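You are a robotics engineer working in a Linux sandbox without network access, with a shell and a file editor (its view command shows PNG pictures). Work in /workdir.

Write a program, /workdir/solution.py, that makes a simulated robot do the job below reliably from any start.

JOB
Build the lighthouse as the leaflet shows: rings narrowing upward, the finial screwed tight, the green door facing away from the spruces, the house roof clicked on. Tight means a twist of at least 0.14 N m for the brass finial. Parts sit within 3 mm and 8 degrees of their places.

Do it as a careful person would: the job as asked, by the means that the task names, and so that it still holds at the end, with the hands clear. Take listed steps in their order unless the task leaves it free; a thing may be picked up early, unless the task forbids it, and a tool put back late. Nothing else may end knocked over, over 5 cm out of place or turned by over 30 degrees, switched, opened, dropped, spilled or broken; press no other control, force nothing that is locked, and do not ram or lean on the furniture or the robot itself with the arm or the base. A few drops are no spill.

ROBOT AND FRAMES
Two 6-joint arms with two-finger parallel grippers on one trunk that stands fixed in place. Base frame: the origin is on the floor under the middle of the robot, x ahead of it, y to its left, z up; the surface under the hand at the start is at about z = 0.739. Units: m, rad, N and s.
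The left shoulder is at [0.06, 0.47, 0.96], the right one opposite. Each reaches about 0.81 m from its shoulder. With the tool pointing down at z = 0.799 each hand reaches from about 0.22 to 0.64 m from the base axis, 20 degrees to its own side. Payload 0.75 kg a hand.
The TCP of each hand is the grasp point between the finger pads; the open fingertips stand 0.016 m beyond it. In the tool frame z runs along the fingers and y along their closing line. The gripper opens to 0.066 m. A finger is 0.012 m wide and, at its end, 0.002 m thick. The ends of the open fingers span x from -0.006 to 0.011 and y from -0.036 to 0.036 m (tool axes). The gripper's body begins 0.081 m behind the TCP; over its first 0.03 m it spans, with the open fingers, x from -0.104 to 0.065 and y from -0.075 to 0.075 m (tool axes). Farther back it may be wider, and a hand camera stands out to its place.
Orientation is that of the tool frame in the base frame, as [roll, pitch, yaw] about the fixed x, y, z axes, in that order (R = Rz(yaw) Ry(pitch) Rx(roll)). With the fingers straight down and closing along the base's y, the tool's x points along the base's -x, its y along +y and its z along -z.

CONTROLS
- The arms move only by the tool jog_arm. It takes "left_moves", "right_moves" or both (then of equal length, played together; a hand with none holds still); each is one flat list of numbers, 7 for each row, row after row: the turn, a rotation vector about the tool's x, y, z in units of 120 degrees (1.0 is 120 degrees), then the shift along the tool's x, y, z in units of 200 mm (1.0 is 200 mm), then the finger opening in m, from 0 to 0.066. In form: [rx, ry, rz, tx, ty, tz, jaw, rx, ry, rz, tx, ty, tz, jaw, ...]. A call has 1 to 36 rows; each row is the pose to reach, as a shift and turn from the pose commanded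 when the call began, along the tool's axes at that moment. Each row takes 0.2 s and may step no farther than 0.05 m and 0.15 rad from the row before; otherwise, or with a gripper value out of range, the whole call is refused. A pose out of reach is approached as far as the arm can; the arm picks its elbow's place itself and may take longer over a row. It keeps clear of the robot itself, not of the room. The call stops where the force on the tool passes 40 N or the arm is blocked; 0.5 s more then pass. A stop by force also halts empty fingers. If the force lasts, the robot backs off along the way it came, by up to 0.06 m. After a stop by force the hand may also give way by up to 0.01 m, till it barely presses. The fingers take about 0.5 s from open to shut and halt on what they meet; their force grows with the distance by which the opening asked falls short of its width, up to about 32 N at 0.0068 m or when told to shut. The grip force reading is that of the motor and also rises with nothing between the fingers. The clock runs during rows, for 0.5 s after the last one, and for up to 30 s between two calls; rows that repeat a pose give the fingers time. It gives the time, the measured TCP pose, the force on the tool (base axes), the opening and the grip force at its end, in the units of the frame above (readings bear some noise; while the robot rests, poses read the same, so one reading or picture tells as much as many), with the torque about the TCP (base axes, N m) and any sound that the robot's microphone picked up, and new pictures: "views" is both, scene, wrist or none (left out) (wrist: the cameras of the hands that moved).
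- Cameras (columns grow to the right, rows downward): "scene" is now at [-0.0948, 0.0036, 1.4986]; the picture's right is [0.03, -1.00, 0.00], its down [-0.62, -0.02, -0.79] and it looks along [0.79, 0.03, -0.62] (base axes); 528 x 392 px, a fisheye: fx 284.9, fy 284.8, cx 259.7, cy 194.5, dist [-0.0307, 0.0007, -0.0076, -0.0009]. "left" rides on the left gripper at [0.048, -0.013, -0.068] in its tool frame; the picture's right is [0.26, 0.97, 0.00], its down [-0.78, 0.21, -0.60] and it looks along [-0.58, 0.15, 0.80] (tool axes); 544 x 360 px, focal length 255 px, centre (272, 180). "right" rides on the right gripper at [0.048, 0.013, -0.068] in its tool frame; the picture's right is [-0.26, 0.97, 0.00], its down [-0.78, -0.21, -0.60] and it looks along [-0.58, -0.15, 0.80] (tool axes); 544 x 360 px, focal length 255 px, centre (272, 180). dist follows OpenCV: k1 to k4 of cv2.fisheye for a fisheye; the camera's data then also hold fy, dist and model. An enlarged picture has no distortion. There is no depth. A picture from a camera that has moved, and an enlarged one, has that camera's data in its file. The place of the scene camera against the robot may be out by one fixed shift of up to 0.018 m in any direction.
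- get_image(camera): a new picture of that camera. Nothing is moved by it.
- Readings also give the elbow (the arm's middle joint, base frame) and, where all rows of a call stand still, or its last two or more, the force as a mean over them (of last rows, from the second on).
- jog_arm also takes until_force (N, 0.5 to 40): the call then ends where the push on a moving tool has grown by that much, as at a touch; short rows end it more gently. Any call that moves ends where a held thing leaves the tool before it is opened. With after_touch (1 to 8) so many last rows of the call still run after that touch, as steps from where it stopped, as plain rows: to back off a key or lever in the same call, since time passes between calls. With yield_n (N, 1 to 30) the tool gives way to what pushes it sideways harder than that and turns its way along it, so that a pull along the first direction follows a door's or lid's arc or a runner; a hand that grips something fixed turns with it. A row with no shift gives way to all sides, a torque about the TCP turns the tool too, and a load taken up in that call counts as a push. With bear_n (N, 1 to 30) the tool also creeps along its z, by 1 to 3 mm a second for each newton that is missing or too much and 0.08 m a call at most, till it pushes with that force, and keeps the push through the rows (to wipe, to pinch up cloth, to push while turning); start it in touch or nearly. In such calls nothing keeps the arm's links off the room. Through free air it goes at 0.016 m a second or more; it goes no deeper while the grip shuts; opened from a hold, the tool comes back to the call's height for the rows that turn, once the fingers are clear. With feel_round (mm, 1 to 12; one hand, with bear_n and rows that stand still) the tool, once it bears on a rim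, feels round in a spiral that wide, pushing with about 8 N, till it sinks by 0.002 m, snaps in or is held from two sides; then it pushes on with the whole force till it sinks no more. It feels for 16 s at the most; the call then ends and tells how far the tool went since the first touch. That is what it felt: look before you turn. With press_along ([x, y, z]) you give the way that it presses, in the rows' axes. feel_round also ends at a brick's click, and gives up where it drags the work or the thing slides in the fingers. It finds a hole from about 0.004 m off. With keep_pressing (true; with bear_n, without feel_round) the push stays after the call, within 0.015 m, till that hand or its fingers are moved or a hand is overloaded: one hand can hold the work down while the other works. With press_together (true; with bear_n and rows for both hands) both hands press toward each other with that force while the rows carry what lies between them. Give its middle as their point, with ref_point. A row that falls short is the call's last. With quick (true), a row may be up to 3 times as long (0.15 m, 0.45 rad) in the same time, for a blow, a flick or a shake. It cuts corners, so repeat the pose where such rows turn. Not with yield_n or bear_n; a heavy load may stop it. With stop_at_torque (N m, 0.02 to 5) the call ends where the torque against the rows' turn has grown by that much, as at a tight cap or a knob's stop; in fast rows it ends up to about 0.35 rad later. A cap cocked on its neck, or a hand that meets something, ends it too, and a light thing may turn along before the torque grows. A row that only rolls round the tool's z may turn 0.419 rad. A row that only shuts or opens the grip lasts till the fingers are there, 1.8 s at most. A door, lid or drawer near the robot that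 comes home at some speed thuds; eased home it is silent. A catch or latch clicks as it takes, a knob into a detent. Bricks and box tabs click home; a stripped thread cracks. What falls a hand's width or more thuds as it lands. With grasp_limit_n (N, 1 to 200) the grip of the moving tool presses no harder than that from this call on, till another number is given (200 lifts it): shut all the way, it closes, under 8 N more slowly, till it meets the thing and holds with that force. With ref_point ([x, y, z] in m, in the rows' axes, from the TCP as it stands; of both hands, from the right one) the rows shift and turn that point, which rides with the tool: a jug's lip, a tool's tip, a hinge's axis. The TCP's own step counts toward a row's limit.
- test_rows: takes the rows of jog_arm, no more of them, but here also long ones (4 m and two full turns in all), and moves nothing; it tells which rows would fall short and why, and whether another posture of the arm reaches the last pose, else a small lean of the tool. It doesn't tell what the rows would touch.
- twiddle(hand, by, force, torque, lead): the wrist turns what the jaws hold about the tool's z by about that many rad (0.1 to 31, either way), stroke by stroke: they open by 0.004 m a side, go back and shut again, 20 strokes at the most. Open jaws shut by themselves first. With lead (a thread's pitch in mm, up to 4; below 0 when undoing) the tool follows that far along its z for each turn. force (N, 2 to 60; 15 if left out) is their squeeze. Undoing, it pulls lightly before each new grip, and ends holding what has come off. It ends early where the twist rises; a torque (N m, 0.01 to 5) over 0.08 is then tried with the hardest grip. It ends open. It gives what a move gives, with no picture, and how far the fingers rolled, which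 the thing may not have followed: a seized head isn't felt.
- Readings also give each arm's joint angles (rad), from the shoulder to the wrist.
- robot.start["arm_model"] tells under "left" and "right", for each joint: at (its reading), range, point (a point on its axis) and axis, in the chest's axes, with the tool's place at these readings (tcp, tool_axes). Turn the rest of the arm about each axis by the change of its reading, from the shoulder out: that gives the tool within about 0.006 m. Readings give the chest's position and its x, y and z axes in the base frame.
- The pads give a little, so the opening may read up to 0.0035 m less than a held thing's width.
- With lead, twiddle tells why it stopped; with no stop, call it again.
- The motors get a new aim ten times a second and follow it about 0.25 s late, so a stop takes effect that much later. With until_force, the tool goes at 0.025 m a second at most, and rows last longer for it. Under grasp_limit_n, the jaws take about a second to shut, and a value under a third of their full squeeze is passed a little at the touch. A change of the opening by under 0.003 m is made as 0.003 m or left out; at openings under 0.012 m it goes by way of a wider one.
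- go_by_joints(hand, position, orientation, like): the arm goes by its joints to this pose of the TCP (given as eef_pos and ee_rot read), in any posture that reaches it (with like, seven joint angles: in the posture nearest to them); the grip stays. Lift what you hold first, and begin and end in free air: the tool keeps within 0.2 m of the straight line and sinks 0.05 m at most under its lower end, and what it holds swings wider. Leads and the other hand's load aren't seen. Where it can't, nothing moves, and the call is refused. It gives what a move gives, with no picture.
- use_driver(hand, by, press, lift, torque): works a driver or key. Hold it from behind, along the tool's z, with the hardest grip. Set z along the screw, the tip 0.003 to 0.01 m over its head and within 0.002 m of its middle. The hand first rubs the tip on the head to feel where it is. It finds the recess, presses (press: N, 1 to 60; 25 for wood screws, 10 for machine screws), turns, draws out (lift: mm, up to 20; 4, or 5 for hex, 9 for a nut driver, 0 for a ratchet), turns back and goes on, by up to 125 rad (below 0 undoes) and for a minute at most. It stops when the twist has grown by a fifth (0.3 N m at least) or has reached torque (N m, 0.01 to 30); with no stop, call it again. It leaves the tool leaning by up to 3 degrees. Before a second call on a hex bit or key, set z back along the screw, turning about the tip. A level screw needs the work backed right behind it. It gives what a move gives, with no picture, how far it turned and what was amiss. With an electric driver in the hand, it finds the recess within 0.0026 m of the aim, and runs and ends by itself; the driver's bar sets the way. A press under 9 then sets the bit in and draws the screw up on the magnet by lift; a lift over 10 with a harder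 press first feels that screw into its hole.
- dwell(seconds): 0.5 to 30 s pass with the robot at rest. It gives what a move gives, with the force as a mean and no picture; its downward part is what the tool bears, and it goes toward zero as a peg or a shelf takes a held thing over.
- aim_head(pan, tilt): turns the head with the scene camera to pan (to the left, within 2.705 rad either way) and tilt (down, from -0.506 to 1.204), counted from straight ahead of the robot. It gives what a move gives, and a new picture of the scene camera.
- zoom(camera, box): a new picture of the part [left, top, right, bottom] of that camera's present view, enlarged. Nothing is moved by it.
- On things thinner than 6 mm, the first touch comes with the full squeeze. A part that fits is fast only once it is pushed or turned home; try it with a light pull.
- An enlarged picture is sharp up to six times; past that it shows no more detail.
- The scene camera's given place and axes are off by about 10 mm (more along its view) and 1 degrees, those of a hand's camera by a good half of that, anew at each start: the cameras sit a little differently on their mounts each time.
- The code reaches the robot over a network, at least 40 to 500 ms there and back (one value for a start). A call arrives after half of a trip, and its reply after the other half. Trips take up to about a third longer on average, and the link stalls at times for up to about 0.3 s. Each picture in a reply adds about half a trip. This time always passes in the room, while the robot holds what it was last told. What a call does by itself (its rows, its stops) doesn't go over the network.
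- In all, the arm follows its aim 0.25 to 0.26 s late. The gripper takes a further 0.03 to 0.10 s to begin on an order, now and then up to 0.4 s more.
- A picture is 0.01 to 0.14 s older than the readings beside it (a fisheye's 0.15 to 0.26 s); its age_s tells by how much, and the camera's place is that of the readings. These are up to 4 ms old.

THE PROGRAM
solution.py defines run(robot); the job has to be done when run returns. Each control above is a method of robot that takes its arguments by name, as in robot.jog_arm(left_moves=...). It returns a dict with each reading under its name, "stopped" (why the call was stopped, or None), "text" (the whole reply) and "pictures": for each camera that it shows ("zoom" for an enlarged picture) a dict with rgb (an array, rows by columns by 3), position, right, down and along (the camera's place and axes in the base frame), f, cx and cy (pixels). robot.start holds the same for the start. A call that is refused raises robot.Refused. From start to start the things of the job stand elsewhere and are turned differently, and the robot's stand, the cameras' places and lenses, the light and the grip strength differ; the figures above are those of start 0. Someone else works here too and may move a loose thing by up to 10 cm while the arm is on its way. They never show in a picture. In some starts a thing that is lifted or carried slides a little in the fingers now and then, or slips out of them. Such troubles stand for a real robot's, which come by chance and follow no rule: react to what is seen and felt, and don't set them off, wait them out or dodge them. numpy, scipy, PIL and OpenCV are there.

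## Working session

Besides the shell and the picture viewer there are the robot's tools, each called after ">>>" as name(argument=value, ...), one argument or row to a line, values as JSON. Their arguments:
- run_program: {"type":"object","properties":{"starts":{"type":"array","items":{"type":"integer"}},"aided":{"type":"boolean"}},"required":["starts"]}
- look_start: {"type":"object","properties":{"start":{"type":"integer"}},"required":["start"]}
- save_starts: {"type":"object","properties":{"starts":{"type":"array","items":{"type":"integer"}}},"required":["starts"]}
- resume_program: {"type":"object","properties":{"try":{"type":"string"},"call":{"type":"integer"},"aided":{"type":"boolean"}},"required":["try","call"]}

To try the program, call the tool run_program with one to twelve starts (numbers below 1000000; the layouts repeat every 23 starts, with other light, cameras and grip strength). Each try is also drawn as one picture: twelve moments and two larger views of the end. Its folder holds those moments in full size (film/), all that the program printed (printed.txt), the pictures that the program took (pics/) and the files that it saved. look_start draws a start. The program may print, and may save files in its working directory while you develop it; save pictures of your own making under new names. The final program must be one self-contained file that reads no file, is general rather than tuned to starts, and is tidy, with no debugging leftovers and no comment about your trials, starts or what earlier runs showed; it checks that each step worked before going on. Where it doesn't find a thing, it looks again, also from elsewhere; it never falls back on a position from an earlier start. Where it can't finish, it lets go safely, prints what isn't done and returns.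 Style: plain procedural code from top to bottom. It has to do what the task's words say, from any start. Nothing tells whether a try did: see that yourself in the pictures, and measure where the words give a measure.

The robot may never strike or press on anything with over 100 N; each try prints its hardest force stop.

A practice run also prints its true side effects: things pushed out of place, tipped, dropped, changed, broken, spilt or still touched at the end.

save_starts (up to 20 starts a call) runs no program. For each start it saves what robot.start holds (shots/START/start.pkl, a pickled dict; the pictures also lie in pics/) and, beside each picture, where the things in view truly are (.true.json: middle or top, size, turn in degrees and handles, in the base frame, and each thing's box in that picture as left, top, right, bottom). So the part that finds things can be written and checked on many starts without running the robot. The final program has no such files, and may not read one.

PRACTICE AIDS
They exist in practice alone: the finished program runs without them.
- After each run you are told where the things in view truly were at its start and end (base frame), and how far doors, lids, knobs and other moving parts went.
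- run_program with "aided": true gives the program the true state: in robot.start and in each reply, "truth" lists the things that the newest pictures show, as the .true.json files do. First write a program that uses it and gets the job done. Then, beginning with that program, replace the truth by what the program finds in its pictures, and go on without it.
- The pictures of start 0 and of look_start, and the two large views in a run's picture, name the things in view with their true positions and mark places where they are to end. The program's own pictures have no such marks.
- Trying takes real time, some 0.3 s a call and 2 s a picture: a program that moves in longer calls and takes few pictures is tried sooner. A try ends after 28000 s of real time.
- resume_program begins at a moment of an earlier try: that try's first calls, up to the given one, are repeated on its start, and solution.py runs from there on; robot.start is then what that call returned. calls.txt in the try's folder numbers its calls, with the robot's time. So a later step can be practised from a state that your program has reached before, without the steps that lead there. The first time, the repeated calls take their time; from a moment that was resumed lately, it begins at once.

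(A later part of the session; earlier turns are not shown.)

>>> run_program(
  starts=[0,7],
)

```text
start 0: the program ran to its end; ended at 5075 s after 2278 calls; force stops 3, the hardest at 149 N; side effects: lh chimney on the floor; lh finial is still touched; picture: runs/014_start0/film.png
truly, at the start (base frame, m): granite ledge middle [0.473, -0.054, 0.846], turned -55.0 degrees; tower plinth middle [0.434, 0.137, 0.757], turned -179.0 degrees; large red ring middle [0.559, 0.252, 0.766], turned -95.0 degrees; large white ring middle [0.437, 0.394, 0.758], turned -150.0 degrees; medium red ring middle [0.644, 0.14, 0.766], turned -137.0 degrees; medium white ring middle [0.447, 0.23, 0.766], turned 98.0 degrees; small red ring middle [0.68, 0.298, 0.766], turned 96.0 degrees; small white ring middle [0.52, 0.171, 0.766], turned -129.0 degrees; railed gallery middle [0.566, 0.331, 0.765], turned -95.0 degrees; amber lens middle [0.37, -0.293, 0.75], turned -71.0 degrees; lantern window middle [0.329, -0.409, 0.752], turned 48.0 degrees; lantern dome middle [0.677, 0.225, 0.765], turned 168.0 degrees; keeper house middle [0.485, -0.25, 0.773], turned -55.0 degrees; brick chimney middle [0.362, -0.356, 0.755], turned 102.0 degrees; oil shed middle [0.468, -0.388, 0.773], turned 170.0 degrees; toy spruce middle [0.608, -0.255, 0.779], turned -95.0 degrees
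truly, at the end (base frame, m): granite ledge middle [0.334, 0.268, 0.846], turned 93.0 degrees; tower plinth middle [0.308, 0.193, 0.765], turned -36.0 degrees; large red ring middle [0.577, 0.308, 0.766], turned -114.0 degrees; large white ring middle [0.308, 0.193, 0.78], turned -157.0 degrees; medium red ring middle [0.424, 0.129, 0.749], turned -66.0 degrees; medium white ring middle [0.308, 0.192, 0.8], turned -144.0 degrees; small red ring middle [0.706, 0.31, 0.766], turned 76.0 degrees; small white ring middle [0.308, 0.192, 0.82], turned -174.0 degrees; railed gallery middle [0.307, 0.192, 0.839], turned -89.0 degrees; amber lens middle [0.308, 0.192, 0.85], turned 16.0 degrees; lantern window middle [0.309, 0.192, 0.852], turned -72.0 degrees; lantern dome middle [0.308, 0.193, 0.874], turned 143.0 degrees; keeper house middle [0.209, 0.363, 0.771], turned -149.0 degrees; oil shed middle [0.364, 0.276, 0.769], turned -98.0 degrees; toy spruce middle [0.344, 0.302, 0.769], turned 121.0 degrees; toy spruce middle [0.377, 0.317, 0.771], turned 68.0 degrees
solution.py:1825: RuntimeWarning: invalid value encountered in arccos
  h, k, A = leg_of(part, a, choice); B = leg_of(part, b, choice)[2]; d += f' g{k // 528}.{k % 6}{h[0]}{np.arccos(-A[2, 2]) / DEG * np.sign(A[2, 0]):.0f}>{np.arccos(-B[2, 2]) / DEG * np.sign(B[2, 0]):.0f}' + ('R' if b.seat is None else f'G{(b.T - goal_of(w, part))[2, 3] / MM:.0f}' if b.seat is part else 'H')
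2279 calls 7105s; : it is not where it was; 2169 window: it is nowhere to be seen; 2170 NOT DONE window; 2205 unconfirmed dome; 2223 dome: it is not where it was; 2240 dome: it is not where it was; 2257 dome: no grasp leads to its place; 2260 dome: no grasp leads to its place; 2261 dome: no grasp leads to its place; 2262 dome: no grasp leads to its place; 2263 dome: no grasp leads to its place; 2264 NOT DONE dome; olution.py", line 1646, in put
    if insert(w, arm, part, stop, spin, tries) if stop.seat else set_down(w, arm, stop.T @ spin @ inv(arm.held)):
       ~~~~~~^^^^^^^^^^^^^^^^^^^^^^^^^^^^^^^^^
  File "solution.py", line 1668, in insert
    return screw_on(w, arm, part, goal)
  File "solution.py", line 1853, in screw_on
    w.goal = goal; save(w, f'w{len(LOG) - 1}.pkl'); raise SystemError('finial')
                                                    ^^^^^^^^^^^^^^^^^^^^^^^^^^^
SystemError: finial

start 7: the program ran to its end; ended at 1524 s after 1580 calls; force stops 0; side effects: none; picture: runs/014_start7/film.png
truly, at the start (base frame, m): granite ledge middle [0.493, -0.015, 0.846], turned -86.0 degrees; tower plinth middle [0.437, 0.174, 0.762], turned 111.0 degrees; large red ring middle [0.484, 0.274, 0.766], turned 10.0 degrees; large white ring middle [0.423, 0.381, 0.766], turned 162.0 degrees; medium red ring middle [0.629, 0.154, 0.761], turned -9.0 degrees; medium white ring middle [0.379, 0.261, 0.749], turned 102.0 degrees; small red ring middle [0.63, 0.389, 0.766], turned 153.0 degrees; small white ring middle [0.534, 0.163, 0.766], turned 142.0 degrees; railed gallery middle [0.501, 0.367, 0.765], turned 96.0 degrees; amber lens middle [0.462, -0.334, 0.767], turned 153.0 degrees; lantern window middle [0.437, -0.283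, 0.769], turned 37.0 degrees; lantern dome middle [0.572, 0.297, 0.765], turned -33.0 degrees; keeper house middle [0.532, -0.216, 0.773], turned 76.0 degrees; brick chimney middle [0.383, -0.282, 0.755], turned 180.0 degrees; oil shed middle [0.639, -0.391, 0.773], turned -30.0 degrees; toy spruce middle [0.652, -0.16, 0.774], turned 90.0 degrees
truly, at the end (base frame, m): granite ledge middle [0.372, 0.072, 0.846], turned -38.0 degrees; tower plinth middle [0.331, 0.141, 0.765], turned -175.0 degrees; large red ring middle [0.453, 0.055, 0.784], turned -168.0 degrees; large white ring middle [0.423, 0.381, 0.766], turned 162.0 degrees; medium red ring middle [0.629, 0.154, 0.761], turned -9.0 degrees; medium white ring middle [0.379, 0.261, 0.749], turned 102.0 degrees; small red ring middle [0.63, 0.389, 0.766], turned 153.0 degrees; small white ring middle [0.534, 0.163, 0.766], turned 142.0 degrees; railed gallery middle [0.501, 0.367, 0.765], turned 96.0 degrees; amber lens middle [0.462, -0.334, 0.767], turned 153.0 degrees; lantern window middle [0.437, -0.283, 0.769], turned 37.0 degrees; lantern dome middle [0.572, 0.297, 0.765], turned -33.0 degrees; keeper house middle [0.365, 0.046, 0.772], turned -38.0 degrees; oil shed middle [0.415, -0.006, 0.772], turned 143.0 degrees; toy spruce middle [0.414, 0.11, 0.783], turned 172.0 degrees; toy spruce middle [0.459, 0.033, 0.783], turned -17.0 degrees
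1581 calls 2281s; to its place; 1340 window: no grasp leads to its place; 1352 window: no grasp leads to its place; 1364 window: no grasp leads to its place; 1376 window: no grasp leads to its place; 1388 NOT DONE window; 1388 dome: no grasp leads to its place; 1400 dome: no grasp leads to its place; 1412 dome: no grasp leads to its place; 1424 dome: no grasp leads to its place; 1436 dome: no grasp leads to its place; 1448 dome: no grasp leads to its place; 1460 dome: no grasp leads to its place; 1472 dome: no grasp leads to its place; 1484 NOT DONE dome; 1484 finial: no grasp leads to its place; 1496 finial: no grasp leads to its place; 1508 finial: no grasp leads to its place; 1520 finial: no grasp leads to its place; 1532 finial: no grasp leads to its place; 1544 finial: no grasp leads to its place; 1556 finial: no grasp leads to its place; 1568 finial: no grasp leads to its place; 1580 NOT DONE finial
```

```bash
cd /workdir && ls && ls runs | tail -20 && wc -l src/*.py && ls runs/014_start7 | head -50
```

```text
data
dev.py
dl.py
exp
ims.py
keep.sh
lg.py
mk.sh
mont.py
par.json
par.sh
pics
pics.py
runs
shapes_dev.py
shots
solution.py
src
start0
tmp
004_start4
004_start5
004_start6
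004_start7
004_start8
004_start9
005_start3
006_start3
006_start7
007_start0
007_start2
008_start0
008_start1
009_start1
010_start1
011_start1
012_start1
013_start1
014_start0
014_start7
   73 src/10_geometry.py
   90 src/20_mesh.py
  157 src/22_kit.py
   42 src/25_colour.py
  187 src/30_fit.py
   71 src/40_arm.py
  102 src/42_room.py
  130 src/45_motion.py
  179 src/50_survey.py
  165 src/52_parts.py
  117 src/55_calibrate.py
  158 src/60_plan.py
  233 src/70_handle.py
   55 src/89_world.py
 1759 total
calls.txt
film
film.png
ims.pkl
log.pkl
pics
printed.txt
scene.pkl
solution.py
trace.txt
w1004.pkl
w1100.pkl
w1196.pkl
w1292.pkl
w132.pkl
w1388.pkl
w1484.pkl
w162.pkl
w193.pkl
w236.pkl
w269.pkl
w302.pkl
w333.pkl
w364.pkl
w412.pkl
w446.pkl
w620.pkl
w716.pkl
w812.pkl
w908.pkl
```

```bash
cd /workdir && cat src/70_handle.py src/89_world.py
```

```text
# ---------------------------------------------------------------- taking parts and putting them down


def locate(w, part):
    """Looks for a part that is not where it was, from the head and then from the hands."""
    watch_ledge(w)
    pic = scene_picture(w)
    for other in w.parts:
        if other.T is not None:
            found = fit_part(w, other, [pic], other.T, 0.02, MM, (5, 3))
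            if found.support < 0.55 and found.sights[0]['line']['share'] > 0.6:
                other.T, other.done = None, False
    find_parts(w, pic, part)
    for arm in w.arms.values():
        for x, y in ((0.62, 0.08), (0.68, 0.25), (0.65, 0.45), (0.4, 0.45), (0.4, 0.15)):
            room = obstacles(w)
            options = view_poses(w, room, arm, np.array([x, y * SIDE[arm.hand], w.table]), 0.27, 0.03)
            if part.T is None and len(options):
                travel(w, arm, options[(links(arm.hand, options)[0] @ arm.mount)[:, 2, 2].argmin()], room)
                find_parts(w, hand_picture(w, arm), part)
        park(w, arm)
    if part.T is None:
        raise Mishap('it is nowhere to be seen')


def inspect(w, arm, part):
    """Corrects the pose of a part by a picture from the hand."""
    pic = hand_picture(w, arm)
    found = refine(w, part, [*part.seen, pic], part.T)
    part.T = found.T if found.support > 0.5 else None
    if part.T is None:
        raise Mishap('it is not where it was')


def take(w, part):
    """Picks a part up in the way that suits its next station; returns the arm and that station."""
    for looks in range(3):
        chain = plan(w, part)[1]
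        if not chain:
            raise Mishap('no grasp leads to its place')
        choice, start, stop = chain[0]
        hand, k, T = leg_of(part, start, choice)
        arm, before = w.arms[hand], joints_for(hand, shifted(T, -0.05 * T[:3, 2]))
        looked = looks == 2 or looks and np.abs(before - arm.q).max() < 0.3
        park(w, w.arms[HANDS[hand == 'left']])
        arm.jaw = opening(part.widths[k]) if looked else WIDE
        travel(w, arm, before)
        if looked:
            break
        inspect(w, arm, part)
    for back, step in ((0.025, 0.008), (0.012, 0.005), (0.005, 0.003), (0, 0.003)):
        move(w, arm, shifted(T, -back * T[:3, 2]), step)
    part.T, part.seen = None, []
    grip(w, arm, 0.0)
    if abs(arm.gap + 1.5 * MM - part.widths[k]) > 5 * MM:
        let_go(w, arm, part.widths[k])
        raise Mishap('the grasp missed')
    hold(arm, part, inv(part.grasps[k]))
    onward(w, arm, [0.015 * Z], 0.003)
    move(w, arm, shifted(T, start.rise * Z), 0.008)
    return arm, stop


def hold(arm, part, H):
    arm.held, arm.load = H, np.pad(apply(H, part.shell[::8]), ((0, 0), (0, 1)))


def let_go(w, arm, width):
    """Opens the fingers and draws them back."""
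    arm.held, arm.load = None, NO_LOAD
    grip(w, arm, opening(width))
    move(w, arm, shifted(arm.tcp, -0.05 * arm.tcp[:3, 2]), 0.006)


def look_in_hand(w, arm, part, pic):
    """Corrects how the hand holds a part, which may have slid or swung between the fingers."""
    def tried(H):
        sight = dict(pic=pic, mesh=part.mesh, others=others, place=lambda x: C @ pose(turn(x[3:]), x[:3]) @ H)
        x = fit([sight], [3 * MM, MM, 3 * MM, 0.03, 0.1, 0.03], (20, 12, 8, 5, 3))[0]
        return SimpleNamespace(score=sight['support'], H=arm.mount @ sight['place'](x), sights=[sight])

    C, others = inv(arm.mount), screens(w, pic, part, arm.tcp @ arm.held)
    found = tried(arm.held)
    if found.score < 0.7:
        swung = best_of(tried(arm.mount @ slide(pic, part.mesh, C @ pose(about(1, swing)) @ arm.held, 8 * MM, 8 * MM, others, 8)[1])
                        for swing in np.linspace(-0.75, 0.75, 7))
        found = swung if swung.score > found.score + 0.08 else found
    if found.score > 0.3:
        R = shortest_turn(arm.held[:3, 2], found.H[:3, 2]) @ arm.held[:3, :3] if part.round else found.H[:3, :3]
        hold(arm, part, pose(R, found.H[:3, 3]))
    return found


def look_at_seat(w, arm, part, pic, seat):
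    """The small shift and turn by which the place of seat seems to differ, to this hand in this posture, from where it is known to be."""
    def seeming(x):
        return nudged(pose(p=arm.tcp[:3, 3]), x) @ pose(p=-arm.tcp[:3, 3])

    C = inv(pic['camera'])
    marks = [(MAST, w.ledge)] * seat.on_rod + [(base.mesh, base.T) for base in [seat.base] if base and base.done]
    things = [(part.mesh, arm.tcp @ arm.held), *((other.mesh, other.T) for other in w.parts if other.done)]
    sights = [dict(pic=pic, mesh=mesh, others=[*pic['screens'], *((other, C @ U) for other, U in things if other is not mesh)],
                   place=lambda x, T=T, k=k: C @ seeming(x) @ level_nudge(T, x[3 + 3 * k:] * (k > 0)))
              for k, (mesh, T) in enumerate([*marks, (LEDGE, w.ledge)])]
    x = fit(sights, [1.5 * MM] * 3 + [0.008] * 3 + [0.7 * MM, 0.7 * MM, 0.005] * len(marks), (14, 8, 5, 3))[0]
    return SimpleNamespace(change=seeming(x), support=np.concatenate([[1] * 10, *(s['hit'] for s in sights)]).mean(), sights=sights)


def find_stop(w, arm, part, stop):
    """The station, as planned if it can be, and the turn there that suit the way in which the part is really held."""
    def stations():
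        if stop:
            yield station(w, held, stop.T, stop.rise, seat=stop.seat)
            yield from goals_for(w, held)
        yield from sorted(rests_for(w, held), key=lambda rest: rest.costs[choice].min() + 9 * bool(rest.seat))

    held = SimpleNamespace(**{**vars(part), 'grasps': inv(arm.held)[None], 'widths': [arm.gap]})
    room, choice = obstacles(w), HANDS.index(arm.hand)
    for option in stations():
        check(w, room, held, option, choice)
        if np.isfinite(option.costs[choice].min()):
            return option, part.turns[option.costs[choice].argmin()]
    raise Mishap('it cannot be put down as it is held')


def give_of(arm):
    """How far (m) the tool gives way to each newton from below."""
    return jacobian(arm.hand, arm.q)[:, 2] ** 2 @ GIVE


def lower(w, arm, floor, limit, stride=2.5):
    """Lowers the tool, by about stride newtons at a time, until it is at the level floor or the force reads limit."""
    for _ in range(20):
        if arm.tcp[2, 3] < floor or arm.force[2] > limit or 'snap' in w.reply['text']:
            break
        onward(w, arm, [-np.clip(stride * give_of(arm), 1.5 * MM, 2 * stride * MM) * Z])
    return arm.tcp[2, 3] < floor


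def approach(w, arm, T, heights):
    """Comes down to just above T with all joints running one way; returns the force that friction alone shows."""
    for height in heights:
        move(w, arm, shifted(T, height * MM * Z), 0.003)
    return arm.force[2]


def enter(w, arm, T, tries):
    """Seeks the socket whose rim the held part would touch with the tool at T.

    Each try comes down a little farther in or out and, if it meets the rim, sweeps from side to side.
    Returns the force that friction alone shows, or None.
    """
    outward, sideways = about(2, arm.q[0]).T[:2] * MM
    for k, offset in enumerate(tries):
        friction = approach(w, arm, shifted(T, offset * outward), (6, 2.5) if k else (12, 6, 2.5))
        if lower(w, arm, T[2, 3] - 3 * MM, friction + 2):
            return friction
        onward(w, arm, np.outer([2.5, -5, 2.5], sideways), MM)
        if lower(w, arm, T[2, 3] - 3 * MM, friction + 3):
            return friction
        move(w, arm, shifted(T, 0.012 * Z))


def put(w, arm, part, stop):
    """Brings the held part to a station, or to any rest, and sets it down or into its socket."""
    stop, spin = find_stop(w, arm, part, stop)
    travel(w, arm, withdrawn(arm.hand, joints_for(arm.hand, shifted(stop.T @ spin @ inv(arm.held), stop.rise * Z)), 0.04, 0.03))
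    for tries in ((0, 0.8, -0.8), (0, 1.5, -1.5, 0.5), (-0.5, 2.3, -2.3, 1, -1, 3.2, -3.2), (0, 1, -1)):
        pic = hand_picture(w, arm)
        look_in_hand(w, arm, part, pic)
        if stop.seat and look_at_seat(w, arm, part, pic, stop.seat).support < 0.35:
            raise Mishap('the ledge is not where it was')
        stop, spin = find_stop(w, arm, part, stop)
        travel(w, arm, joints_for(arm.hand, shifted(stop.T @ spin @ inv(arm.held), stop.rise * Z)))
        if insert(w, arm, part, stop, spin, tries) if stop.seat else set_down(w, arm, stop.T @ spin @ inv(arm.held)):
            break
        onward(w, arm, [(stop.T[2, 3] + stop.rise - (arm.tcp @ arm.held)[2, 3]) * Z], 0.004)
    else:
        raise Mishap('it does not go in')
    let_go(w, arm, arm.gap)
    part.T = (goal_of(w, stop.seat) if stop.seat else stop.T) @ spin
    return stop


def set_down(w, arm, T):
    lower(w, arm, T[2, 3] - MM, approach(w, arm, T, (12, 4)) + 1.5)
    return True


def insert(w, arm, part, stop, spin, tries):
    """Puts the held part into its socket or on the rod; tells whether it is in."""
    pic = hand_picture(w, arm)
    look_in_hand(w, arm, part, pic)
    goal = look_at_seat(w, arm, part, pic, stop.seat).change @ goal_of(w, stop.seat) @ spin
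    home, rim = (goal @ pose(p=height * Z) @ inv(arm.held) for height in (0, part.socket))
    if part.name == 'finial':
        return screw_on(w, arm, part, goal)
    friction = enter(w, arm, rim, tries)
    if friction is None:
        return False
    if part.on_rod:
        if not lower(w, arm, rim[2, 3] - 8 * MM, friction + 5):
            return False
        grip(w, arm, 0.0, 8)
        way = goal[:3, 2] * ((home + stop.T - goal_of(w, part) - links(arm.hand, arm.aim)[0])[2, 3] + 2 * MM)
        onward(w, arm, [way], 0.006)
        return True
    lower(w, arm, home[2, 3] - 4 * MM, friction + (27 if part.name == 'roof' else 7), 5)
    clicked = 'snap' in w.reply['text']
    onward(w, arm, [max(arm.force[2] - friction - 2, 0) * give_of(arm) * Z])
    look_in_hand(w, arm, part, hand_picture(w, arm))
    return clicked or sits(part, arm.tcp @ arm.held, goal, 3 * MM)


def sits(part, T, goal, within):
    """Whether a part at T is at goal."""
    off = inv(goal) @ T
    askew = angle_between(off[:3, 2], Z) if part.round else min(norm(turn_vector(off @ spin)) for spin in part.turns)
    return norm(apply(off, part.middle) - part.middle) < within and askew < 6 * DEG


def confirm(w, arm, part):
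    """Checks with two cameras that a part sits in its place."""
    close = hand_picture(w, arm)
    park(w, arm)
    watch_ledge(w)
    pics = [scene_picture(w, apply(part.T, part.middle)), close]
    found = best_of(fit_part(w, part, pics, T, 0.05, 3 * MM) for T in (lookalikes(part, part.T) if not part.round else [part.T]))
    part.done = found.support > 0.45 and sits(part, found.T, goal_of(w, part), 2.5 * MM)
    part.T = found.T if part.done else None
    return found


# ---------------------------------------------------------------- the job


def new_world(robot):
    w = SimpleNamespace(robot=robot, arms={hand: new_arm(hand, robot.start) for hand in HANDS}, table=0.739, furniture=None, parts=[],
                        lens=robot.start['pictures']['scene'])
    note(w, robot.start)
    return w


def recover(w, part):
    """Sets down what a hand still holds and takes both arms out of the way."""
    for arm in w.arms.values():
        for attempt in range(4):
            try:
                if arm.held is not None and arm.gap > 3 * MM and attempt < 2:
                    put(w, arm, part, None)
                elif arm.held is not None:
                    let_go(w, arm, arm.gap)
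                park(w, arm)
                break
            except (Mishap, w.robot.Refused) as trouble:
                print(f'{arm.hand} arm: {trouble}')
    watch_ledge(w)


def mount(w, part):
    """Works at a part until it sits in its place."""
    for _ in range(8):
        try:
            if part.T is None:
                locate(w, part)
                part.done = sits(part, part.T, goal_of(w, part), 2.5 * MM)
            if not part.done:
                arm, stop = take(w, part)
                if put(w, arm, part, stop).seat is part:
                    confirm(w, arm, part)
        except (Mishap, w.robot.Refused) as trouble:
            print(f'{part.name}: {trouble}')
            recover(w, part)
        if part.done:
            break


def build(w):
    for part in w.parts:
        if not part.done:
            mount(w, part)


def run(robot):
    w = new_world(robot)
    get_bearings(w)
    w.parts[:6] = hardest_first(w, w.parts[:6])
    build(w)
```

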